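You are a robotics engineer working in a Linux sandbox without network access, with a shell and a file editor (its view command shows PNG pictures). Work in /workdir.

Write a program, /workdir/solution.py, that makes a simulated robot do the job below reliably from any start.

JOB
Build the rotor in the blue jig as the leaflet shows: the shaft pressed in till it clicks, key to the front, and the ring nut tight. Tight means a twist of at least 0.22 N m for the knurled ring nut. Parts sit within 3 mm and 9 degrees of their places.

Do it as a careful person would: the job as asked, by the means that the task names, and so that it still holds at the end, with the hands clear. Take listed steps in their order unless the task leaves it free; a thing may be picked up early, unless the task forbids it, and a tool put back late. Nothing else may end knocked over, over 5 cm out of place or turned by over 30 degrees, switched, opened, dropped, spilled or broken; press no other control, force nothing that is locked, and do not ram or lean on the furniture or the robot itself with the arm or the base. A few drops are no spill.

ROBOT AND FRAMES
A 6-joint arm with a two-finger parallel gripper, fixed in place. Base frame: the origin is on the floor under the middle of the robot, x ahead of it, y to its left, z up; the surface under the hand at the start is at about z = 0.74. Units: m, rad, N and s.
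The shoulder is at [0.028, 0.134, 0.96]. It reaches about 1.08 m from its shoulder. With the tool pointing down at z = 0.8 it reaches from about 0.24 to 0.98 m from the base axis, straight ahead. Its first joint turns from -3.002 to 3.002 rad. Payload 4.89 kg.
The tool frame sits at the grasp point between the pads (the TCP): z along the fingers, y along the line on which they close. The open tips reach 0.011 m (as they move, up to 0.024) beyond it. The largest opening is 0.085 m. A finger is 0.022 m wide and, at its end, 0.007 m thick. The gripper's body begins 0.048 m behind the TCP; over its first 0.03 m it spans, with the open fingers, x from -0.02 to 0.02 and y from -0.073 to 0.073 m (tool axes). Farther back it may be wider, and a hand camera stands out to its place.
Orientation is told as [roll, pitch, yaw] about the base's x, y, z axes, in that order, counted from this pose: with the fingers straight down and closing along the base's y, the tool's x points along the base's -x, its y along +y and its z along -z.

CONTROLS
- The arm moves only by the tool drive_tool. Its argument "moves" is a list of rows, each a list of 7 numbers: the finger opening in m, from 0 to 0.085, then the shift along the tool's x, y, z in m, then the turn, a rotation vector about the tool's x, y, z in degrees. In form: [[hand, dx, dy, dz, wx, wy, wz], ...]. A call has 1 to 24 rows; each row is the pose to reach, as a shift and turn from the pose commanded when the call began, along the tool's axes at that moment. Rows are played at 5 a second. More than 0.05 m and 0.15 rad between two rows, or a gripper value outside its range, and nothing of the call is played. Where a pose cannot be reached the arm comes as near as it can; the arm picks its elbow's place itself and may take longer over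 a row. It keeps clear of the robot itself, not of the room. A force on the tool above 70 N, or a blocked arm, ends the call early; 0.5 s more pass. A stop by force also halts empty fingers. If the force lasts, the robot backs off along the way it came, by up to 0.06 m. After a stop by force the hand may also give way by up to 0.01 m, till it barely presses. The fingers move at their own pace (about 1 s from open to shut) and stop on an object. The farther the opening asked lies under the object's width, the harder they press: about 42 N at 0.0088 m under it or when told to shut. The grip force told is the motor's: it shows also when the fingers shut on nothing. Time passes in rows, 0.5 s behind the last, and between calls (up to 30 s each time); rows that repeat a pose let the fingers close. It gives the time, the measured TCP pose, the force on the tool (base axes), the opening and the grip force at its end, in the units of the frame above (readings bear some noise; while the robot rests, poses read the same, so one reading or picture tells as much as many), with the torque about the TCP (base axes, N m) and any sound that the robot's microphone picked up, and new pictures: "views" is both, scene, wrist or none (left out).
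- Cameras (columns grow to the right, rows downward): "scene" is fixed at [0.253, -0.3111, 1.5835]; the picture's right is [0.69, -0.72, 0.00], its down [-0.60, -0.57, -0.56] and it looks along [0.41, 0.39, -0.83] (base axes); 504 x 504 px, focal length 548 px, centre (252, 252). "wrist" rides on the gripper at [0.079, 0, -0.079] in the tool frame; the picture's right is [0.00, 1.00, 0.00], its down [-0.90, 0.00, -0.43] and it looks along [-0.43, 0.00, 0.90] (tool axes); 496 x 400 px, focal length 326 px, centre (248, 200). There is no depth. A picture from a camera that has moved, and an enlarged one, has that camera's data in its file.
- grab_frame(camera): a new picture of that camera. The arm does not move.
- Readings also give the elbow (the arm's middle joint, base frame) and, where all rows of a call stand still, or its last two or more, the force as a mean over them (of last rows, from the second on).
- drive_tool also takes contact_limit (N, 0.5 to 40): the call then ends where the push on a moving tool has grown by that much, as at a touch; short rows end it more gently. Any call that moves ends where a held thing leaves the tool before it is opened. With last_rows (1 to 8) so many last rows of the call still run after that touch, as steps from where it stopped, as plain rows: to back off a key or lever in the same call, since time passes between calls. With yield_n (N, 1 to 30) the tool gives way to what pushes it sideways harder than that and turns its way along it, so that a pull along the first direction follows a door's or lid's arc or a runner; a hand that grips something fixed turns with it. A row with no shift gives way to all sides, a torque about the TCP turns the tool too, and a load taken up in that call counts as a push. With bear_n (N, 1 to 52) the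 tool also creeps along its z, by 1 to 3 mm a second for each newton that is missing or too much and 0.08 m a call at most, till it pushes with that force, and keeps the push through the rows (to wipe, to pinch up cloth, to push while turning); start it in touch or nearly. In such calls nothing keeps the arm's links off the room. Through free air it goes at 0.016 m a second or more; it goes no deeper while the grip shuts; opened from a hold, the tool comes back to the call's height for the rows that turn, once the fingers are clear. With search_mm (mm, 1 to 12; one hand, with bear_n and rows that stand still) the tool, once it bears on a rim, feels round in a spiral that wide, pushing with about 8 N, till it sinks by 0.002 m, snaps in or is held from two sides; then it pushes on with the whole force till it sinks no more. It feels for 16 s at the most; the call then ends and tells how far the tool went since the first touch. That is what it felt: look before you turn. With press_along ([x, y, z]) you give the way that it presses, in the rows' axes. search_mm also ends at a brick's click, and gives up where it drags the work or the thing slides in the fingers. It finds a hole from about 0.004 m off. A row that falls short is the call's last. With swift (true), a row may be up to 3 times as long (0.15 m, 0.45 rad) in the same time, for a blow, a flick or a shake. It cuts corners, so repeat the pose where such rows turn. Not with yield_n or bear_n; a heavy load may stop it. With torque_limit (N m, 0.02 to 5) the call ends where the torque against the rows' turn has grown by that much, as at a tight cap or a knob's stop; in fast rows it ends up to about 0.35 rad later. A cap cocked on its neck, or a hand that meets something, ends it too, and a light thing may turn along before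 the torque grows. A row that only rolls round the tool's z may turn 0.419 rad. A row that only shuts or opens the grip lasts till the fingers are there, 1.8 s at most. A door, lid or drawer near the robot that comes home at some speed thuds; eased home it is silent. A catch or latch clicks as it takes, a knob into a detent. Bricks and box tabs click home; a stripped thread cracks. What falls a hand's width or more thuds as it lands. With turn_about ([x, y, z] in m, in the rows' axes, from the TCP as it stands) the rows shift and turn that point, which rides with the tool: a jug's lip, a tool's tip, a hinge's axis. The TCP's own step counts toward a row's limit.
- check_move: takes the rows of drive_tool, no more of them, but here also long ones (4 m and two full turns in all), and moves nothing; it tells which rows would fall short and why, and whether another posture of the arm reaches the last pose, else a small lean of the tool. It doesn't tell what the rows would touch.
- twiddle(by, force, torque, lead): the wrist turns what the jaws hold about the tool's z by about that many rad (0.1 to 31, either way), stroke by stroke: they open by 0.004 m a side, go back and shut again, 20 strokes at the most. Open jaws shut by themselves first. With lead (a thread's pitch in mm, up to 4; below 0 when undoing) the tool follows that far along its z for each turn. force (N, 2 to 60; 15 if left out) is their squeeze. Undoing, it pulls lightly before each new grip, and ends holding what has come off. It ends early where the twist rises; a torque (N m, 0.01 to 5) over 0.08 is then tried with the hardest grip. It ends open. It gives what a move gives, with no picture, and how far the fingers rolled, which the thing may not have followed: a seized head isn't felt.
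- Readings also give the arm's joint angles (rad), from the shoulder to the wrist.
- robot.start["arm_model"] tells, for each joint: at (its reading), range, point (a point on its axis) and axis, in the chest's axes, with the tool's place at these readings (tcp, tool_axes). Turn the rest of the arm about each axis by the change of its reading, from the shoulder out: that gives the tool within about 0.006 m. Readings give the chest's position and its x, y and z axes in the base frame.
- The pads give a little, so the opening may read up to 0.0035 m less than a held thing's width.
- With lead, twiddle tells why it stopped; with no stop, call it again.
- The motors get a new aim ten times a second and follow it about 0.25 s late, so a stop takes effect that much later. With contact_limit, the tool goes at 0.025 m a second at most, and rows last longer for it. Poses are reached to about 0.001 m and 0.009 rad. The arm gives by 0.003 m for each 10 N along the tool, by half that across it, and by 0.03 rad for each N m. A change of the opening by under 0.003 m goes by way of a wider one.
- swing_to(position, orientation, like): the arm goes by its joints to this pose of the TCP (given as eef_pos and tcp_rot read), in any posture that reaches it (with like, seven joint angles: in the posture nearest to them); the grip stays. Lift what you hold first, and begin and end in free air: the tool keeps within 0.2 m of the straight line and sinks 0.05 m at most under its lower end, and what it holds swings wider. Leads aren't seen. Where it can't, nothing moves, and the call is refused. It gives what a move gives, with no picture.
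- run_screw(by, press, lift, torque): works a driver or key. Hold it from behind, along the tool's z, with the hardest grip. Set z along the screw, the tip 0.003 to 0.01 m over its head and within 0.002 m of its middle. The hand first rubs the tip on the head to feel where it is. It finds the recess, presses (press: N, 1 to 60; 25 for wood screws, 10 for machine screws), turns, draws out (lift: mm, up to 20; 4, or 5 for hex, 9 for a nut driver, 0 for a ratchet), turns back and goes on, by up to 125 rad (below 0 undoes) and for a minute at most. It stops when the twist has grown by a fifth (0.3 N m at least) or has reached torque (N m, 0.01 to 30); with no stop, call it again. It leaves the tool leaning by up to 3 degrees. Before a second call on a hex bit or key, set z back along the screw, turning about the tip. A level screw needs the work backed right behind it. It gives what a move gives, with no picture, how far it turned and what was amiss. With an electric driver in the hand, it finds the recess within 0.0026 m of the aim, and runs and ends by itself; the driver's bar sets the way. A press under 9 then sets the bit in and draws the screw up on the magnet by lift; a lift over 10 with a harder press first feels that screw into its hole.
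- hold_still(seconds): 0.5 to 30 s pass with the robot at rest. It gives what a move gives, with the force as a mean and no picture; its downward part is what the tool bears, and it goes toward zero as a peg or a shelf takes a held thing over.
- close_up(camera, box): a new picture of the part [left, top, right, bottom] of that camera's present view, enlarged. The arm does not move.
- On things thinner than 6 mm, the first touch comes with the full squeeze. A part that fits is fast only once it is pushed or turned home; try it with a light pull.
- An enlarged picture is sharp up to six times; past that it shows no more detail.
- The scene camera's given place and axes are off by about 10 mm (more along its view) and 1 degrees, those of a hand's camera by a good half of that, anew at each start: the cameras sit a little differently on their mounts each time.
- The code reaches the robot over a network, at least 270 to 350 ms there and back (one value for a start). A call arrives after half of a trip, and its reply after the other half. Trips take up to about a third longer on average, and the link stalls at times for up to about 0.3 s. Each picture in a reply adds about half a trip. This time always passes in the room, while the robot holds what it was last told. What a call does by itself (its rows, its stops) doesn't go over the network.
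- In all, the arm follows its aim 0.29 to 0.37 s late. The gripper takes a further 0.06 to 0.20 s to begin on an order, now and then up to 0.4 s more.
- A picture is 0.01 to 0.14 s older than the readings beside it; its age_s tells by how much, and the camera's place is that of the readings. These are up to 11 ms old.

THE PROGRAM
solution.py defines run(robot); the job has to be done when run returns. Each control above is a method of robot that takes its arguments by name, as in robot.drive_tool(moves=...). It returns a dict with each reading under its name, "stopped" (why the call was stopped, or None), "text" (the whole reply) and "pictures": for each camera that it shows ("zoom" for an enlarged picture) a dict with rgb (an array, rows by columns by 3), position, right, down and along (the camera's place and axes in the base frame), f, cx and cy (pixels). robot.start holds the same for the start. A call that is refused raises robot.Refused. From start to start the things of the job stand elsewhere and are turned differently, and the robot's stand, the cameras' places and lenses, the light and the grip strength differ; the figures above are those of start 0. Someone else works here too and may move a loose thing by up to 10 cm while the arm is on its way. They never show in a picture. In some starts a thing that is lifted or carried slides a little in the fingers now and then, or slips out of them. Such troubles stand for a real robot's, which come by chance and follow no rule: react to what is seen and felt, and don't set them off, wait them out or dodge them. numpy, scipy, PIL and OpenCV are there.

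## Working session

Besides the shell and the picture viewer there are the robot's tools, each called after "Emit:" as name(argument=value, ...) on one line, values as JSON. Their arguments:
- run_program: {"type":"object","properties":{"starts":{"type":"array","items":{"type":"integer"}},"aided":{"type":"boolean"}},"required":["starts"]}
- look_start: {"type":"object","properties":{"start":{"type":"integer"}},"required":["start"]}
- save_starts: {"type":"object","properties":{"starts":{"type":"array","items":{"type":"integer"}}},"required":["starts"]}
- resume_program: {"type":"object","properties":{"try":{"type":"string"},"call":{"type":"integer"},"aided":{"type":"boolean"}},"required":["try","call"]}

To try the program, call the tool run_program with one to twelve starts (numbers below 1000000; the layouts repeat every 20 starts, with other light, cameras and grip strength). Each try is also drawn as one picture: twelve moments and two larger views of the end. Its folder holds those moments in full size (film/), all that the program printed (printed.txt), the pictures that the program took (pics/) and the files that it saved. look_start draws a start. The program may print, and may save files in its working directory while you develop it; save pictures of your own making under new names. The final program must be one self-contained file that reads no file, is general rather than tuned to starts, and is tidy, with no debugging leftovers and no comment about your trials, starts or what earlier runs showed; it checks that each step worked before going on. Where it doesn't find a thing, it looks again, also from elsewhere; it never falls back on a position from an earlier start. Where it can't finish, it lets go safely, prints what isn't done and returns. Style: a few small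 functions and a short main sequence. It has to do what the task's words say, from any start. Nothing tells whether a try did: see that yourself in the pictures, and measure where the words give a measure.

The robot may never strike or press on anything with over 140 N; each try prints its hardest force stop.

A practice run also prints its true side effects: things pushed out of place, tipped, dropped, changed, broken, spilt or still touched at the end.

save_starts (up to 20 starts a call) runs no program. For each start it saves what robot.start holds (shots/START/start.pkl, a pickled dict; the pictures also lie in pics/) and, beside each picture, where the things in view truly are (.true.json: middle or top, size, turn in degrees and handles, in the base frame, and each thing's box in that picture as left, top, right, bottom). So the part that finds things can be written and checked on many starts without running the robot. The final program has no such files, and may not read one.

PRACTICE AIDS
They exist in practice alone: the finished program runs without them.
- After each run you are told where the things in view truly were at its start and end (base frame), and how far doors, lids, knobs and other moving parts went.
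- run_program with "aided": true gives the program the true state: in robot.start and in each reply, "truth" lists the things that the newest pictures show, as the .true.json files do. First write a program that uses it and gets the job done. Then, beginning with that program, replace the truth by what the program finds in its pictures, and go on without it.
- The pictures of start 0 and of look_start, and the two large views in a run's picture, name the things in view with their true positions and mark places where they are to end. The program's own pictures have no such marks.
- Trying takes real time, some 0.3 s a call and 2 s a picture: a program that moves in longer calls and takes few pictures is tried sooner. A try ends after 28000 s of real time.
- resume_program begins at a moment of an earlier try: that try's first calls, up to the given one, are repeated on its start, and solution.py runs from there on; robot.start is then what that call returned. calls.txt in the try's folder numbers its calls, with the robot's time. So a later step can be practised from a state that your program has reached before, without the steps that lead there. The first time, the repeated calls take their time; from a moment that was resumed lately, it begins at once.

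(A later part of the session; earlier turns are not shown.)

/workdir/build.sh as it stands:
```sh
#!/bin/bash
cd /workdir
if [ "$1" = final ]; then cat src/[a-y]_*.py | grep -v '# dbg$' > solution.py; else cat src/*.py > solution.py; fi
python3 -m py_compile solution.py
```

```bash
cd /workdir && cat src/c_arm.py src/d_cell.py src/e_hold.py
```

```text
# ---------------------------------------------------------------- the arm

def tip_depth(opening):
    """How far the finger tips reach beyond the TCP at an opening."""
    return 0.057 * np.sqrt(1 - (opening / 0.114 - 0.103) ** 2) - 0.0328


def raised(pose, height):
    return at(z=max(height - pose[2, 3], 0)) @ pose


class Arm:
    """Drives the hand to absolute poses and takes pictures with the calibrated hand camera."""

    def __init__(self, robot):
        self.robot = robot
        self.opening = OPEN
        self.mount = np.zeros(6)
        self.bias = np.zeros(3)
        self.heard = ""
        self.taken_at, self.taken_width = None, OPEN
        self.read(robot.start)
        self.camera = inv(self.pose) @ View(robot.start["pictures"]["wrist"]).given

    def read(self, reply):
        self.reply = reply
        self.pose = at(*(reply["eef_pos"] + self.bias), *reply["tcp_rot"])
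        self.width = reply["grip_width"]
        self.stopped = reply["stopped"] or ""
        self.heard += str(reply.get("heard", ""))
        log_reply(self)  # dbg

    def path(self, goals, step):
        """Poses in small steps through the goals; the yaw goes the way that unwinds the wrist."""
        joints, start, poses = self.reply["joint angles"], coords(self.pose), []
        start[5] = joints[0] - joints[-1] + wrap(start[5] - joints[0] + joints[-1])
        for goal in map(coords, goals):
            n = int(max(norm((goal - start)[:3]), norm((goal - start)[3:]) / 2.7) / step) + 1
            poses += [at(*c) for c in np.linspace(start, goal, n + 1)[not poses:]]
            start = goal
        return poses

    def move(self, *goals, opening=None, step=0.045, rest=0, **guard):
        """Go straight from goal to goal; False if the move was stopped or fell short."""
        self.opening = self.opening if opening is None else float(np.clip(opening, 0, OPEN))
        start, poses = self.pose, self.path(goals, step) + [goals[-1]] * rest
        for leg in np.array_split(poses, (len(poses) + 23) // 24):
            rows = [TOOL_AXES @ np.c_[m[:3, 3], Rotation.from_matrix(m[:3, :3]).as_rotvec(degrees=True)]
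                    for m in inv(start) @ leg]
            self.read(self.robot.drive_tool(moves=[[self.opening, *row.T.ravel().tolist()] for row in rows], **guard))
            start = leg[-1]
            dropped = "left the tool" in self.stopped
            if self.taken_at is not None and (dropped or abs(self.width - self.taken_width) > 0.006):
                self.let_go()
                raise Slipped
            if dropped:
                return self.move(*goals, step=step, rest=rest, **guard)
            if self.stopped or norm((self.pose - start)[:3, 3]) > 0.02:
                return False
        return True

    def shift(self, x=0.0, y=0.0, z=0.0, yaw=0.0, **options):
        return self.move(at(x, y, z) @ self.pose @ at(yaw=yaw), **options)

    def grip(self, opening):
        self.shift(opening=opening, rest=1)

    def take(self, width):
        """Shut the fingers; if they do not stop at that width, open them again and return False."""
        self.taken_width = width
        self.grip(0)
        if abs(self.width - width) > 0.004:
            self.let_go()
            return False
        self.taken_at = self.pose
        return True

    def let_go(self):
        self.taken_at = None
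        self.grip(self.taken_width + PLAY)

    def miss(self, goal, point=(0, 0, 0)):
        """The shift and turn that bring a point of the hand's frame to where goal has it."""
        return np.r_[((goal - self.pose) @ np.r_[point, 1])[:3], wrap(coords(goal)[5] - coords(self.pose)[5])]

    def trim(self, goal, point):
        """Make up for the arm's small errors at that point."""
        for _ in range(4):
            x, y, _, yaw = self.miss(goal, point)
            if np.hypot(x, y) < 0.45 * MM and abs(yaw) < 0.7 * DEG:
                return
            self.shift(0.7 * x, 0.7 * y, yaw=yaw * (abs(yaw) > 0.5 * DEG))

    def travel(self, goal, height, opening=None):
        """Go to goal by way of a level at least at that height."""
        if self.pose[2, 3] < height - 0.02 and opening not in (None, self.opening):
            self.move(raised(self.pose, height))
        return self.move(raised(self.pose, height), raised(goal, height), goal, opening=opening)

    def look(self, point=None, radius=None):
        """A picture from the hand camera, enlarged to that radius round point if one is given."""
        if point is None:
            reply = self.robot.grab_frame(camera="wrist")
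        else:
            whole = self.robot.start["pictures"]["wrist"]
            size = np.array(whole["rgb"].shape[1::-1])
            q = inv(self.pose @ self.camera @ at(*self.mount)) @ np.r_[point, 1]
            half = size / 2 * np.clip(whole["f"] * radius / q[2] / (size[1] / 2), 1 / 6, 0.95)
            middle = np.clip(q[:2] / q[2] * whole["f"] + (whole["cx"], whole["cy"]), half, size - half)
            box = np.r_[middle - half, middle + half].round().astype(int).tolist()
            reply = self.robot.close_up(camera="wrist", box=box)
        view = View(reply["pictures"]["wrist" if point is None else "zoom"], self.mount)
        view.hand = view.given @ inv(self.camera)
        log_view(self, view, reply)  # dbg
        return view

    def look_at(self, part, pose, margin=0.003):
        depth, radius = part.frame
        return self.look((pose @ (0, 0, -depth, 1))[:3], radius + margin)

    def facing(self, point, distance, yaw=0.0, pitch=0.0, aside=(0, 0)):
        """The hand's pose from which the camera sees point at that distance, aside of the picture's middle."""
        turn = at(pitch=pitch, yaw=yaw)
        seen = turn @ self.camera @ np.r_[distance * np.r_[aside, 1], 1]
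        return at(*(point - seen[:3])) @ turn


# ---------------------------------------------------------------- the table and the jig

TRAVEL = TABLE + 0.175
CARRY = TABLE + 0.205
SURVEY = TABLE + 0.44
PALM = 0.048
# distance, yaw and pitch of the hand camera, and the jig's place in its picture
CALIBRATION_VIEWS = [(0.25, 0, 0, 0, 0), (0.25, 0, 22, 0.3, -0.25), (0.25, 0, -14, -0.3, -0.15),
                     (0.25, 80, 0, -0.3, -0.2), (0.14, 80, 0, 0, -0.05), (0.14, 0, 0, 0, -0.05),
                     (0.14, -80, 0, 0, -0.05), (0.25, -80, 0, 0.3, -0.2)]


class Cell:
    """The robot with what it knows of the table: the things on it, the jig and the stack's height."""

    def __init__(self, robot):
        self.arm = Arm(robot)
        self.take_in([View(robot.start["pictures"]["scene"])])
        jigs = self.places("jig")
        self.middle = jigs[0] if jigs else self.arm.pose[:2, 3] * (1.4, 0)
        self.jig = self.top = None
        self.stack = 0.0

    def take_in(self, views):
        self.views = views
        self.things, self.walls = merge(views)
        log_things(self, views)  # dbg

    def survey(self, shift=0.0):
        """Look straight down on the table from three places."""
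        arm, views = self.arm, []
        for side in np.array([1, 0, -1]) * (1 if arm.pose[1, 3] > self.middle[1] else -1):
            point = np.r_[self.middle + (0.02 + shift, 0.28 * side - 0.03), TABLE]
            goal = arm.facing(point, SURVEY - TABLE, pitch=25 * DEG)
            arm.travel(goal, goal[2, 3], OPEN)
            views.append(arm.look())
        self.take_in(views)

    def places(self, kind):
        return [thing.place for thing in self.things if thing.kind == kind]

    def forget(self, place):
        self.things = [thing for thing in self.things if norm(thing.place - place) > 0.02]

    def obstacles(self):
        """Points (x, y, top) of everything that stands on the table."""
        rotor = put(self.jig, np.vstack([circle(29, self.stack / MM, 24), circle(5, SHAFT_RISE / MM, 6)]))
        return np.vstack([points_of(self.things), self.walls, rotor[:, :3]])


def calibrate(cell):
    """Find the jig, and from several views of it the true mounting of the hand camera."""
    arm = cell.arm
    for shift in 0, -0.1, 0.1:
        cell.survey(shift)
        if cell.places("jig"):
            break
    else:
        raise Unfinished("the blue jig was not found")
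    jig = at(*cell.places("jig")[0], TABLE + JIG_HEIGHT)
    turns = np.arange(0, 360, 3) * DEG
    views, traces, hands = [], [], []
    for distance, yaw, pitch, *aside in CALIBRATION_VIEWS:
        arm.move(arm.facing(jig[:3, 3] - (0, 0, 0.015), distance, yaw * DEG, pitch * DEG, aside), rest=3)
        view = arm.look_at(JIG, jig)
        guesses = [jig @ at(z=z * MM, yaw=a) for a in turns for z in (0, -5, 5, -10, 10)]
        pose, share = locate([view], JIG, guesses, 0.028, FREE)
        log_fit(view, JIG, pose, share, "jig view")  # dbg
        if share > 0.6:
            views.append(view)
            traces.append(trace(view, put(pose, JIG_EDGES), 2))
            hands.append(arm.pose)
            jig, turns = at(*pose[:2, 3], jig[2, 3], yaw=coords(pose)[5]), [0]
    if len(views) < len(CALIBRATION_VIEWS) - 2:
        raise Unfinished("the jig could not be measured")

    def scene(x):
        return [(view.mounted(x[:6]), put(jig @ at(*x[6:]), JIG_EDGES)) for view in views]

    spread = np.array([10 * MM] * 3 + [DEG] * 3 + [20 * MM, 20 * MM, 0.1 * MM, FIXED, FIXED, 5 * DEG])
    x = np.zeros(12)
    for tolerance in 200, 20, 4, 3:
        x = solve(scene, x, spread, traces, tolerance)
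    arm.mount, cell.jig = x[:6], jig @ at(*x[6:])
    log(f"mount {x[:6]*1000} jig {fmt(cell.jig)} rms {misfit(scene, x, traces).std():.2f}")  # dbg
    align_readings(arm, views, hands)
    cell.middle = cell.jig[:2, 3]
    cell.take_in([view.mounted(arm.mount) for view in cell.views])


def align_readings(arm, views, hands):
    """Fix the camera's given place on the hand, and the offset between its frame and the TCP readings."""
    lhs = np.vstack([np.c_[hand[:3, :3], np.eye(3)] for hand in hands] + [np.diag([0, 0, 0, 0.3, 0.3, 100])[3:]])
    rhs = np.concatenate([view.given[:3, 3] - hand[:3, 3] for view, hand in zip(views, hands)] + [np.zeros(3)])
    arm.camera[:3, 3], arm.bias = np.linalg.lstsq(lhs, rhs, rcond=None)[0].reshape(2, 3)
    turns = [hand[:3, :3].T @ view.given[:3, :3] for view, hand in zip(views, hands)]
    arm.camera[:3, :3] = Rotation.from_matrix(turns).mean().as_matrix()
    log(f"camera {fmt(arm.camera)} bias {arm.bias*1000} res {1000*(lhs@np.r_[arm.camera[:3,3],arm.bias]-rhs).std():.2f}")  # dbg
    arm.read(arm.reply)


# ---------------------------------------------------------------- taking hold and setting down

def clearance(hand, opening, obstacles):
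    """The level gap between the hand at this pose and whatever stands as high round it."""
    tip, half = -tip_depth(opening), opening / 2
    outline = [(x, s * y, z) for s in (-1, 1) for x in (-0.011, 0, 0.011) for y, z in (
        (half, tip), (half + 0.008, tip), (half + 0.015, tip + 0.02), (half + 0.03, tip + 0.04), (0.075, PALM))]
    outline += [(x, y, 0.055) for x in (-0.06, -0.11) for y in (-0.03, 0, 0.03)]
    outline = np.array(outline) @ hand[:3, :3].T + hand[:3, 3]
    points = obstacles[norm(obstacles[:, :2] - hand[:2, 3], axis=1) < 0.15]
    distances = norm(outline[:, None, :2] - points[:, :2], axis=2)
    return min(distances[outline[:, 2:] < points[:, 2] + 0.004].min(initial=0.015), 10 * (outline[:, 2].min() - TABLE))


def from_above(part, pose):
    """The hand's pose for a plain grip across the part's width."""
    return pose @ at(z=tip_depth(part.width - 0.002) - part.grip)


def lower(arm, hand, opening=None):
    """Go over this pose of the hand and come down to it, or till something is touched."""
    arm.travel(raised(hand, CARRY), CARRY, opening)
    if arm.move(at(z=0.025) @ hand, step=0.008, contact_limit=6):
        arm.move(hand, step=0.002, contact_limit=4)


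def set_down(arm, hand):
    lower(arm, at(z=-0.004) @ hand)
    arm.let_go()


def move_over(arm, width, start, end):
    """Take a thing of that width at one pose of the hand and set it down at another."""
    lower(arm, start, width + PLAY)
    if arm.take(width):
        set_down(arm, end @ inv(start) @ arm.pose)


# ---------------------------------------------------------------- setting a fallen part upright

def free_spot(cell):
    """The most open place in front of the jig; its x points sideways, away from the robot's middle."""
    spots = cell.middle + [(x, y) for x in (-0.15, -0.17) for y in np.arange(-0.3, 0.31, 0.02)]
    room = np.minimum(gaps(spots * (1, 0.55), cell.obstacles() * (1, 0.55, 1)), 0.08)
    spot = spots[np.argmax(room - 0.02 * abs(spots - cell.middle)[:, 1])]
    return at(*spot, TABLE, yaw=np.copysign(90 * DEG, spot[1]))


def relocate(cell, shape, pose, spot):
    """Lift the part from where it lies and lay it level on the spot, along the spot's x."""
    obstacles = cell.obstacles()
    inside = (obstacles[:, :2] - pose[:2, 3]) @ pose[:2, :2] / (np.array([shape.length, shape.width]) / 2 + 0.005)
    obstacles = obstacles[norm(inside, ord=3, axis=1) > 1]
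    grips = []
    for angle in np.arange(0, 360, 10 if shape.length == shape.width else 90):
        width = shape.width if angle % 180 == 0 else shape.length
        start = from_above(shape._replace(width=width), pose) @ at(yaw=angle * DEG)
        yaw = wrap(coords(spot)[5] + angle * DEG, shape.period) if shape.length != shape.width else 0
        end = from_above(shape._replace(width=width), at(*spot[:2, 3], TABLE + shape.height, yaw=yaw))
        if width < 0.07 and max(abs(coords(start)[5]), abs(yaw)) < 120 * DEG:
            merit = clearance(start, width + PLAY, obstacles) - 0.001 * coords(start)[5] ** 2
            grips.append((merit - 0.1 * abs(width - shape.width), width, start, end))
    log("relocate", [(round(g[0], 4), g[1], fmt(g[2]), fmt(g[3])) for g in [max(grips, key=lambda g: g[0])]])  # dbg
    move_over(cell.arm, *max(grips, key=lambda grip: grip[0])[1:])


def turn_up(cell, shape, pose, spot):
    """Give the part a quarter turn that brings its x end to the top, with a corner of the slanted pads."""
    turn = 90 * DEG + (SHAFT_SLOPE if shape.name == SHAFT.name else 0)
    corner = at(max(0.013, 0.45 * shape.length) - shape.length / 2, 0, max(MM, shape.height / 2 - 0.015) - shape.height)
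    grip = corner @ at(pitch=turn - 30 * DEG) @ at(-0.011, 0, tip_depth(shape.width - 0.002))
    upright = spot @ at(z=shape.length / 2, pitch=-turn) @ at(z=shape.height / 2)
    log("turn up", fmt(pose @ grip), fmt(upright @ grip))  # dbg
    move_over(cell.arm, shape.width, pose @ grip, upright @ grip)
```

```bash
cd /workdir && cat src/f_find.py
```

```text
# ---------------------------------------------------------------- finding the parts

def turned(part, pose, step=4 * DEG):
    """The pose at every turn that makes a difference to the part."""
    return [pose @ at(yaw=a) for a in np.arange(0, part.period + DEG, step)]


def turned_toward(part, pose, other):
    """The pose, turned as near to the other's yaw as makes no difference to the part."""
    surplus = coords(pose)[5] - coords(other)[5]
    return pose @ at(yaw=wrap(surplus, part.period) - surplus)


def has_colour(cell, view, shape, pose):
    """Whether the top face has the part's colour; only a magnet's plain outline needs this proof."""
    grid = np.mgrid[-0.2:0.2:7j, -0.2:0.2:7j].T * (shape.length, shape.width)
    face = view.sample(view.project(grid @ pose[:3, :2].T + pose[:3, 3]))
    red, green, _ = np.median(face, axis=(0, 1)) / np.median(cell.views[0].rgb, axis=(0, 1))
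    dark_grey = red > 1.18 * green and face[..., 1].max() < 1.3 * np.median(view.rgb[..., 1])
    return shape.name != MAGNET.name or dark_grey


def fit_near(views, shape, foot, level):
    """The shape's best pose near foot, and its merit: lying level there, or else raised and tilted."""
    rises, tilts = ([0], [0]) if level else (np.arange(0, 0.03, 0.004), np.arange(-24, 25, 8) * DEG)
    guesses = [guess for z in rises for guess in turned(shape, at(*foot) @ at(z=z + shape.height), 8 * DEG)]
    pose, _ = match(views, shape, guesses, 0.015, MM)
    guesses = [pose @ at(z=z, roll=a, pitch=b) for z in ([0] if level else [0, -0.003, 0.003]) for a in tilts for b in tilts]
    pose, _ = match(views, shape, guesses, 0.004, 0.7 * MM)
    pose, share = locate(views, shape._replace(slop=0.6 * MM), turned(shape, pose), 0.0015, LYING if level else FREE)
    backed = [trace(view.toned(shape.tone), put(pose, shape.edges(view.eye_in(pose))), view.pixels(0.5 * MM, pose))[2]
              for view in views]
    merit = (share + np.concatenate(backed).mean()) / 2
    aloft = lean(pose) > 2 * DEG or pose[2, 3] - foot[2] - shape.height > 0.003
    return pose, merit if level else (merit - 0.08) * aloft


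def inspect(cell, part, place):
    """Look at a place from two sides: the way the part lies there and its pose, or None.

    A pack has all the edges of an end ring, so it is fitted as well when a ring is sought.
    """
    shapes, views, fits = POSTURES[part.name] + [PACK] * (part is RING), [], []
    foot = np.r_[place, cell.jig[2, 3] + cell.stack if norm(place - cell.middle) < 0.03 else TABLE]
    for yaw in -50 * DEG, 50 * DEG:
        cell.arm.travel(at(*place, TRAVEL, yaw=yaw), TRAVEL, OPEN)
        views.append(cell.arm.look(foot + (0, 0, 0.01), max(shape.length for shape in shapes) / 2 + 0.02))
    for level in True, False:
        fits += [(shape, *fit_near(views, shape, foot, level)) for shape in shapes]
        shape, pose, merit = max(fits, key=lambda fit: fit[2])
        log_inspect(views, part, foot, level, fits)  # dbg
        if merit > 0.9:
            break
    genuine = shape.name == part.name and all(has_colour(cell, view, shape, pose) for view in views)
    return (shape, pose) if merit > 0.78 and genuine else None


def find_loose(cell, part, place):
    """The part's pose once it stands upright and free on the table; it is set so if it lies otherwise."""
    spot = None
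    for _ in range(6):
        found = inspect(cell, part, place)
        if found is None:
            return None
        shape, pose = found
        cell.forget(place)
        level = lean(pose) < DEG and abs(pose[2, 3] - TABLE - shape.height) < MM
        if level and shape is part and gaps(pose[:2, 3], cell.obstacles()) > part.width / 2 + 0.012:
            return find_shaft(cell, part, pose[:2, 3], pose[2, 3]) if part is SHAFT else pose
        spot = free_spot(cell) if spot is None else spot
        along = turned_toward(shape, pose, spot)
        if level and shape is not part and norm((along - spot)[:2, 3]) < 0.03 and along[:3, 0] @ spot[:3, 0] > 0.94:
            turn_up(cell, shape, along, spot)
        else:
            relocate(cell, shape, pose, spot)
        place = spot[:2, 3]
    return None


def key_shows(view, pose):
    """Whether the shaft's black key lies where the pose has it."""
    face = put(pose, line((9.25, 0, -70), (9.25, 0, -40), 9))[None, :, :3]
    return np.median(view.sample(view.project(face))) < 0.65 * np.median(view.rgb)


def find_shaft(cell, part, place, top=TABLE + STAND_HEIGHT + SHAFT_RISE):
    """The pose of the upright shaft, from the side on which its key shows."""
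    guess = at(*place, top)
    for yaw in 0, 120 * DEG, -120 * DEG:
        cell.arm.travel(at(*place, TRAVEL, yaw=yaw), TRAVEL, OPEN)
        view = cell.arm.look_at(part, guess, 0.012)
        for span in 0.016, 0.003:
            guesses = [at(*guess[:3, 3], yaw=yaw + np.pi + a) for a in np.arange(-64, 65, 4) * DEG]
            guess, share = locate([view], part, guesses, span, LYING)
        log_fit(view, part, guess, share, "find " + part.name)  # dbg
        if share > 0.6 and key_shows(view, guess):
            return guess
        guess[:2, 3] = place
    return None


def find_magnet(cell, part, place):
    """The first magnet that stands in the tray: a dark stripe across its middle line, its top at the far end."""
    arm, top = cell.arm, TABLE + TRAY_FLOOR + part.height
    points = next(t for t in cell.things if t.place is place).points[:, :2]
    along = np.linalg.svd(points - points.mean(0), full_matrices=False)[2][0]
    tray = at(*place, top, yaw=np.arctan2(along[1], along[0]) % np.pi)
    arm.travel(raised(tray @ at(yaw=-np.pi / 2), TRAVEL), TRAVEL, OPEN)
    view = arm.look(tray[:3, 3], 0.085)
    offsets = np.arange(-80, 81) * MM
    strip = np.array([[tray @ (x, y * MM, -0.002, 1) for x in offsets] for y in range(-5, 6)])[..., :3]
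    level = gaussian_filter1d(np.percentile(view.sample(view.project(strip)).mean(2), 75, axis=0), 1.5)
    stripes, count = label(level < 0.55 * np.median(level))
    log(f"tray stripes {count} min {level.min():.0f} med {np.median(level):.0f}")  # dbg
    for k in np.setdiff1d(np.arange(1, count + 1), stripes[[0, -1]]):
        ends = offsets[stripes == k][[0, -1]] + np.array([1, -1]) * part.length / 2
        end = ends[np.argmax(abs(ends - view.eye_in(tray)[0]))]
        pose, share = locate([view], MAGNET_IN_TRAY, [tray @ at(end)], 0.003, LYING)
        log_fit(view, MAGNET_IN_TRAY, pose, share, "find " + part.name)  # dbg
        if share > 0.5:
            return at(*pose[:3, 3], yaw=coords(tray)[5])
    return None


def likely_places(cell, part):
    """Where the last survey shows something like the part, also on or against other things."""
    tiles = np.unique(np.round(points_of(cell.things)[:, :2] / 0.05), axis=0) * 0.05
    views = [view.toned(dimmed if part is MAGNET else plain) for view in cell.views]
    ranked, places = [], []
    for shape in POSTURES[part.name]:
        hits = []
        for tile in tiles:
            k = np.argmin([norm(view.eye[:2] - tile) for view in views])
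            guesses = turned(shape, at(*tile, TABLE + shape.height + 0.003), 6 * DEG)
            pose, score = match([views[k]], shape, guesses, 0.027, MM)
            if norm(pose[:2, 3] - cell.middle) > 0.03 and has_colour(cell, cell.views[k], shape, pose):
                hits.append((score, pose[:2, 3]))
        ranked += enumerate(place for _, place in sorted(hits, key=lambda hit: -hit[0]))
    for _, place in sorted(ranked, key=lambda hit: hit[0]):
        if len(places) < 8 and all(norm(place - other) > 0.02 for other in places):
            places.append(place)
    log("likely", (np.array(places) * 1000).round().tolist())  # dbg
    return places


def find(cell, part):
    """The pose of such a part, ready to be picked; the table is searched anew if none is where it was."""
    kind, finder = {SHAFT.name: ("stand", find_shaft), MAGNET.name: ("tray", find_magnet)}.get(
        part.name, (part.name, find_loose))
    for shift in None, 0, -0.08, 0.08:
        if shift is not None:
            cell.survey(shift)
        for place in sorted(cell.places(kind), key=lambda place: norm(place - cell.middle)):
            if (pose := finder(cell, part, place)) is not None:
                return pose
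        for place in [] if shift is None else likely_places(cell, part):
            if (pose := find_loose(cell, part, place)) is not None:
                return pose
    raise Unfinished(f"no {part.name} was found")
```

```bash
cd /workdir && cat src/g_job.py src/z_dbg.py
```

```text
# ---------------------------------------------------------------- picking and carrying

def grip_pose(cell, part, pose, seat):
    """How to take the part so that the hand has room and the wrist can turn it onto its seat."""
    yaw, base = coords(pose)[5], from_above(part, at(*pose[:3, 3]))
    if part is SHAFT:
        return base @ at(yaw=np.clip(wrap(yaw + np.pi), -120 * DEG, 120 * DEG))
    if part is MAGNET:
        at_seat = wrap(coords(seat)[5], np.pi)
        return base @ at(yaw=at_seat + wrap(yaw - at_seat, np.pi))
    turn, obstacles = wrap(coords(seat)[5] - yaw, part.period), cell.obstacles()
    choices = [a for a in np.arange(-115, 116, 5) * DEG if abs(wrap(a + turn)) < 116 * DEG]
    return base @ at(yaw=max(choices, key=lambda a: clearance(base @ at(yaw=a), part.width + PLAY, obstacles)
                             - 0.001 * (a ** 2 + wrap(a + turn) ** 2)))


def pick(cell, part, pose, seat):
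    """Take the part; its pose in the hand, or None if it was not there to be taken."""
    arm, model = cell.arm, MAGNET_IN_TRAY if part is MAGNET else part
    hand = grip_pose(cell, part, pose, seat)
    log(f"grip {fmt(hand)} clearance {clearance(hand, part.width + PLAY, cell.obstacles()):.3f}")  # dbg
    arm.travel(at(z=part.grip + 0.012) @ hand, TRAVEL, part.width + PLAY)
    view = arm.look_at(part, pose)
    now, share = locate([view], model, [pose], 0.0015, LYING)
    log_fit(view, model, now, share, "near " + part.name)  # dbg
    if share < 0.5 or not arm.shift(*arm.miss(now @ inv(pose) @ hand), step=0.005, contact_limit=8):
        return None
    if not arm.take(part.width):
        return None
    held = inv(arm.pose) @ now
    held[1, 3] = 0
    return held


def in_hand(arm, part, held):
    """The part's present pose in the hand, or None if it has shifted too far to be fitted."""
    view = arm.look_at(part, arm.pose @ held)
    model, span, spread = (MAGNET_IN_HAND, 0, SAGGING) if part is MAGNET else (part, 0.004, FREE)
    pad = at(z=part.grip / 2 - tip_depth(part.width))
    slides = [at(z=-drop * MM) @ pad @ at(pitch=tilt * DEG) @ inv(pad)
              for drop in range(-2, 13, 2) for tilt in range(-16, 17, 2)]
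    for guesses in [view.hand @ held], [view.hand @ slide @ held for slide in slides]:
        pose, share = locate([view], model, guesses, span, spread)
        log_fit(view, model, pose, share, f"held {part.name} {fmt(inv(view.hand) @ pose)} was {fmt(held)}")  # dbg
        if share > 0.75:
            break
    return inv(view.hand) @ pose if share > 0.6 else None


# ---------------------------------------------------------------- feeding a part onto its seat

def over(cell, part, seat):
    """The part's pose over its seat, clear of the shaft."""
    return raised(seat, cell.jig[2, 3] + (0 if part is SHAFT else SHAFT_RISE) + part.height + 0.006)


def clicked(arm, part=SHAFT):
    return part is SHAFT and bool(re.search("snap|click", arm.heard))


def feed(cell, part, seat, held, search):
    """Lower the held part as far toward its seat as the hand can go; False if it is caught on the way."""
    arm, mouth = cell.arm, over(cell, part, seat)
    if part is MAGNET:
        mouth, seat = at(z=MAGNET.height + 0.005) @ seat, at(z=MAGNET.grip + 0.006) @ seat
    arm.move(over(cell, part, seat) @ inv(held), mouth @ inv(held))
    arm.trim(mouth @ inv(held), (held @ (0, 0, -part.height, 1))[:3])
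    log("at mouth", arm.miss(mouth @ inv(held), (held @ (0, 0, -part.height, 1))[:3]) * 1000)  # dbg
    floor = max((seat @ inv(held))[2, 3], cell.jig[2, 3] + SHAFT_RISE - PALM + 0.005)
    slack = {SHAFT.name: 0.008, NUT.name: 0.016}.get(part.name, 0.003)
    arm.heard = ""
    arm.shift(z=floor - 0.002 - arm.pose[2, 3], step=0.003, contact_limit=10)
    log(f"short by {1000*(arm.pose[2,3]-floor):.1f}", arm.miss(mouth @ inv(held), (held @ (0, 0, -part.height, 1))[:3]) * 1000)  # dbg
    if search and arm.pose[2, 3] - floor > slack and not clicked(arm, part):
        arm.shift(rest=2, bear_n=12, search_mm=4)
        log(f"searched, short by {1000*(arm.pose[2,3]-floor):.1f}", arm.reply["text"])  # dbg
    return arm.pose[2, 3] - floor < slack or clicked(arm, part)


def press_home(cell):
    """Push the shaft harder by steps; True once its click was heard."""
    for _ in range(3):
        if not clicked(cell.arm):
            cell.arm.shift(z=-0.008, step=0.002, contact_limit=14)
    return clicked(cell.arm)


def wring(arm, hand, **guard):
    """One brisk stroke on the nut with the hardest grip; True if it stops by torque or ends on a firm twist."""
    arm.move(hand, rest=1)
    arm.trim(hand, (0, 0, 0))
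    arm.grip(0)
    arm.read(arm.robot.drive_tool(moves=[[0, 0, 0, 0, 0, 0, 22 * k] for k in range(1, 9)], **guard))
    resisted = "torque" in arm.stopped or arm.reply["moment"][2] > FIRM
    log("wring", guard, resisted, arm.reply["moment"][2])  # dbg
    arm.let_go()
    return resisted


def tighten(cell):
    """Run the nut down till it resists the twist asked for, then work it firm.

    A stop by torque lets the wrist spring back and ease the nut, so the last strokes run to their end.
    """
    arm = cell.arm
    hand = at(*cell.middle, cell.jig[2, 3] + cell.stack + 0.0055 + tip_depth(NUT.width), yaw=88 * DEG)
    for _ in range(ATTEMPTS):
        arm.read(arm.robot.twiddle(by=11, force=15, torque=TIGHT, lead=THREAD_PITCH))
        arm.let_go()
        if all(wring(arm, hand, torque_limit=TIGHT) for _ in range(2)):
            for _ in range(6):
                if wring(arm, hand):
                    break
            return True
        arm.move(hand, rest=1)
    raise Unfinished("the ring nut did not come tight")


def bring(cell, part, pose, seat):
    """Pick the part up, feed it onto its seat, make it fast and let go; False if that did not come about."""
    arm = cell.arm
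    held = pick(cell, part, pose, seat)
    if held is None:
        return False
    seat = turned_toward(part, seat, held)
    height = (over(cell, part, seat) @ inv(held))[2, 3]
    arm.travel(over(cell, part, seat) @ inv(held), height + 0.01)
    for attempt in range(3):
        held = in_hand(arm, part, held)
        if held is None:
            break
        make_fast = {SHAFT.name: press_home, NUT.name: tighten}.get(part.name, lambda cell: True)
        if feed(cell, part, seat, held, search=attempt > 0) and make_fast(cell):
            arm.let_go()
            return True
        arm.move(raised(arm.pose, height), step=0.005, contact_limit=20)
    set_down(arm, arm.taken_at)
    return False


# ---------------------------------------------------------------- the steps and their checks

def attempt(cell, part, pose, seat):
    """One go at fitting a part; it ends with the open hand over the jig."""
    try:
        done = bring(cell, part, find(cell, part) if pose is None else pose, seat)
    except Slipped:
        log("SLIPPED", part.name)  # dbg
        done = False
    cell.arm.travel(at(*cell.middle, TRAVEL), TRAVEL)
    return done


def on_jig(cell, part, seat):
    """The part's pose on its seat or caught above it, or None if it is not on the jig."""
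    model = part if part is SHAFT else only(part, beside_shaft)
    view = cell.arm.look_at(part, at(z=0.01) @ seat, 0.012)
    room = 0.02 if part is SHAFT else over(cell, part, seat)[2, 3] - seat[2, 3] - 0.02
    caught = [guess for z in np.arange(0, room, 0.003) for guess in turned(part, at(z=z) @ seat)]
    for guesses in [seat], caught or [seat]:
        pose, share = locate([view], model, guesses, MM, LEVEL)
        log_fit(view, model, pose, share, f"seated {part.name} " + fmt(inv(seat) @ pose))  # dbg
        if share > 0.6 and pose[2, 3] > seat[2, 3] - 0.003:
            return pose
    return None


def fit(cell, part, height):
    """Fit a part with its top at that height over the jig; its pose there."""
    seat, pose = cell.jig @ at(z=height), None
    for _ in range(ATTEMPTS):
        done = attempt(cell, part, pose, seat)
        pose = on_jig(cell, part, seat)
        if pose is None:
            cell.survey()
        elif pose[2, 3] - seat[2, 3] < 0.003 and (done or part is not SHAFT):
            return pose
        elif done and part in (SHAFT, NUT):
            break
    raise Unfinished(f"the {part.name} does not sit in its place")


def fit_shaft(cell):
    fit(cell, SHAFT, SHAFT_RISE)
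    cell.stack = COLLAR


def stack(cell, part):
    cell.top = fit(cell, part, cell.stack + part.height)
    cell.stack += part.height


def in_slot(cell, slot):
    """Whether the slot's rim lies open to view, and whether a magnet's end shows in it between two dark gaps."""
    view = cell.arm.look_at(SLOT_RIM, slot)
    rim, share = locate([view], SLOT_RIM, [slot], MM, LYING)
    across = np.array([[rim @ (x * MM, y * MM, -MM, 1) for x in np.linspace(-2.6, 2.6, 27)] for y in range(-6, 7, 2)])
    level = view.sample(view.project(across[..., :3])).mean(2) + 3
    ridge = level[:, 11:16].mean(1) / np.maximum(level[:, :7].min(1), level[:, -7:].min(1))
    log_fit(view, SLOT_RIM, rim, share, f"slot ridge {np.sort(ridge)[1]:.1f} rim " + fmt(inv(slot) @ rim))  # dbg
    return share > 0.8, np.sort(ridge)[1] > 2


def push_flush(cell, slot):
    """Push a magnet that stands proud down into its slot with the shut finger tips."""
    arm = cell.arm
    hand = at(*slot[:2, 3], slot[2, 3] + tip_depth(0), yaw=wrap(coords(slot)[5], np.pi))
    arm.travel(at(z=MAGNET.height) @ hand, TRAVEL, 0)
    arm.move(hand, step=0.003, contact_limit=10)


def fit_magnet(cell, slot):
    slot = at(*cell.middle, cell.jig[2, 3] + cell.stack, yaw=coords(cell.top)[5]) @ slot
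    for _ in range(ATTEMPTS):
        done = attempt(cell, MAGNET, None, at(z=-MM) @ slot)
        flush, filled = in_slot(cell, slot)
        if not flush:
            with suppress(Slipped):
                if done or find_loose(cell, MAGNET, slot[:2, 3]) is None:
                    push_flush(cell, slot)
            cell.arm.travel(at(*cell.middle, TRAVEL), TRAVEL, MAGNET.width + PLAY)
            flush, filled = in_slot(cell, slot)
        if flush and (done or filled):
            return
        if done:
            break
        cell.survey()
    raise Unfinished("a magnet does not sit in its slot")


def withdraw(arm):
    """Set down whatever is still held and take the open hand well clear."""
    with suppress(Slipped, arm.robot.Refused):
        if arm.taken_at is not None:
            set_down(arm, arm.taken_at)
    arm.taken_at = None
    arm.grip(arm.width + PLAY)
    arm.travel(raised(arm.pose, TRAVEL + 0.1), TRAVEL + 0.1, OPEN)


def run(robot):
    cell = Cell(robot)
    steps = [("find the jig", calibrate), ("shaft", fit_shaft), ("lower end ring", stack, RING),
             ("lower pack", stack, PACK), ("upper pack", stack, PACK),
             *[(f"magnet {k + 1}", fit_magnet, slot) for k, slot in enumerate(SLOTS)],
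             ("upper end ring", stack, RING), ("ring nut", stack, NUT), ("ball bearing", stack, BEARING)]
    try:
        while steps:
            _, step, *arguments = steps[0]
            step(cell, *arguments)
            steps.pop(0)
        print("The rotor is built.")
    except (Unfinished, Slipped, robot.Refused) as problem:
        print(f"Stopped: {problem}. Not done: {', '.join(step[0] for step in steps)}.")
    withdraw(cell.arm)


np.set_printoptions(precision=2, suppress=True, linewidth=200)
DBG = {"n": 0, "blobs": False, "truth": [], "file": open("log.txt", "w")}
def log(*text): print(*text, file=DBG["file"], flush=True)
def fmt(p): return str(np.round(coords(p) / np.r_[[MM] * 3, [DEG] * 3], 1).tolist())
def log_reply(arm):
    r = arm.reply
    known = ("t", "eef_pos", "tcp_rot", "force", "moment", "grip_width", "grasp_force", "joint angles", "elbow", "chest position", "chest axes", "text", "pictures", "truth", "arm_model", "stopped", "joints allow a turn about the tool's z of", "mean force")
    extra = {k: v for k, v in r.items() if k not in known and not k.startswith("stopped")}
    log(f"   t={r['t']} {fmt(arm.pose)} F{r['force']} M{r['moment']} w={1000*r['grip_width']:.1f} g={r['grasp_force']}", (r["stopped"] or "")[:90], extra or "")
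def log_view(arm, view, reply):
    DBG["truth"] = reply.get("truth") or []
    if isinstance(DBG["truth"], dict): DBG["truth"] = DBG["truth"].get("things", [])
    view.truth = DBG["truth"]
def log_blob(kind, place, size, fill, tint, light):
    if DBG["blobs"]: log("blob", kind, (place * 1000).round(), (size * 1000).round(), round(fill, 2), np.median(tint, axis=0), np.percentile(light, [10, 50, 90]))
import pickle
def keep(path, view, **more):
    v = copy(view); v.rgb = cv2.imencode(".png", view.rgb.clip(0, 255).astype(np.uint8))[1]
    pickle.dump(dict(view=vars(v), **more), open(path + ".pkl", "wb"))
def log_things(cell, views):
    DBG["s"] = DBG.get("s", 0) + 1
    for k, v in enumerate(views): keep(f"survey{DBG['s']:02d}_{k}", v, truth=getattr(v, "truth", None))
    log("things", DBG["s"], [(t.kind, (t.place * 1000).round().astype(int).tolist()) for t in cell.things])
def log_fit(view, part, pose, share, name, save=True):
    DBG["n"] += save
    true = ""
    try:
        near = [t for t in DBG["truth"] if "centre" in t and any(w in name and w in t["name"] for w in ("shaft", "end ring", "pack", "magnet", "nut", "bearing"))]
        if near:
            t = min(near, key=lambda t: norm(np.array(t["centre"]) - pose[:3, 3]))
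            true = f" TRUE {(np.array(t['centre']) * 1000).round(1).tolist()} top {t['foot_top_z'][1] * 1000:.0f} yaw {t['yaw']} tilt {t['tilt']}"
    except Exception as e:
        true = repr(e)
    text = f"fit{DBG['n']:03d} {name}: {fmt(pose)} share {share:.2f}{true}"
    log(text)
    if save: keep(f"fit{DBG['n']:03d}", view, pose=pose, share=share, name=name, line=text, edges=put(pose, part.edges(view.eye_in(pose))))
def log_inspect(views, part, foot, level, fits):
    shape, pose, share = max(fits, key=lambda fit: fit[2])
    k = [f[0] is shape for f in fits].index(True)
    log_fit(views[0], shape, pose, share, f"inspect {part.name} level={level} posture {k} of {[round(float(f[2]), 2) for f in fits]}")
    if level: keep(f"side{DBG['n']:03d}", views[1], pose=pose, part=part.name, foot=foot, edges=put(pose, shape.edges(views[1].eye_in(pose))))
```

```bash
cd /workdir && ./build.sh && cp -r src src_v5
```

```text
(no output)
```

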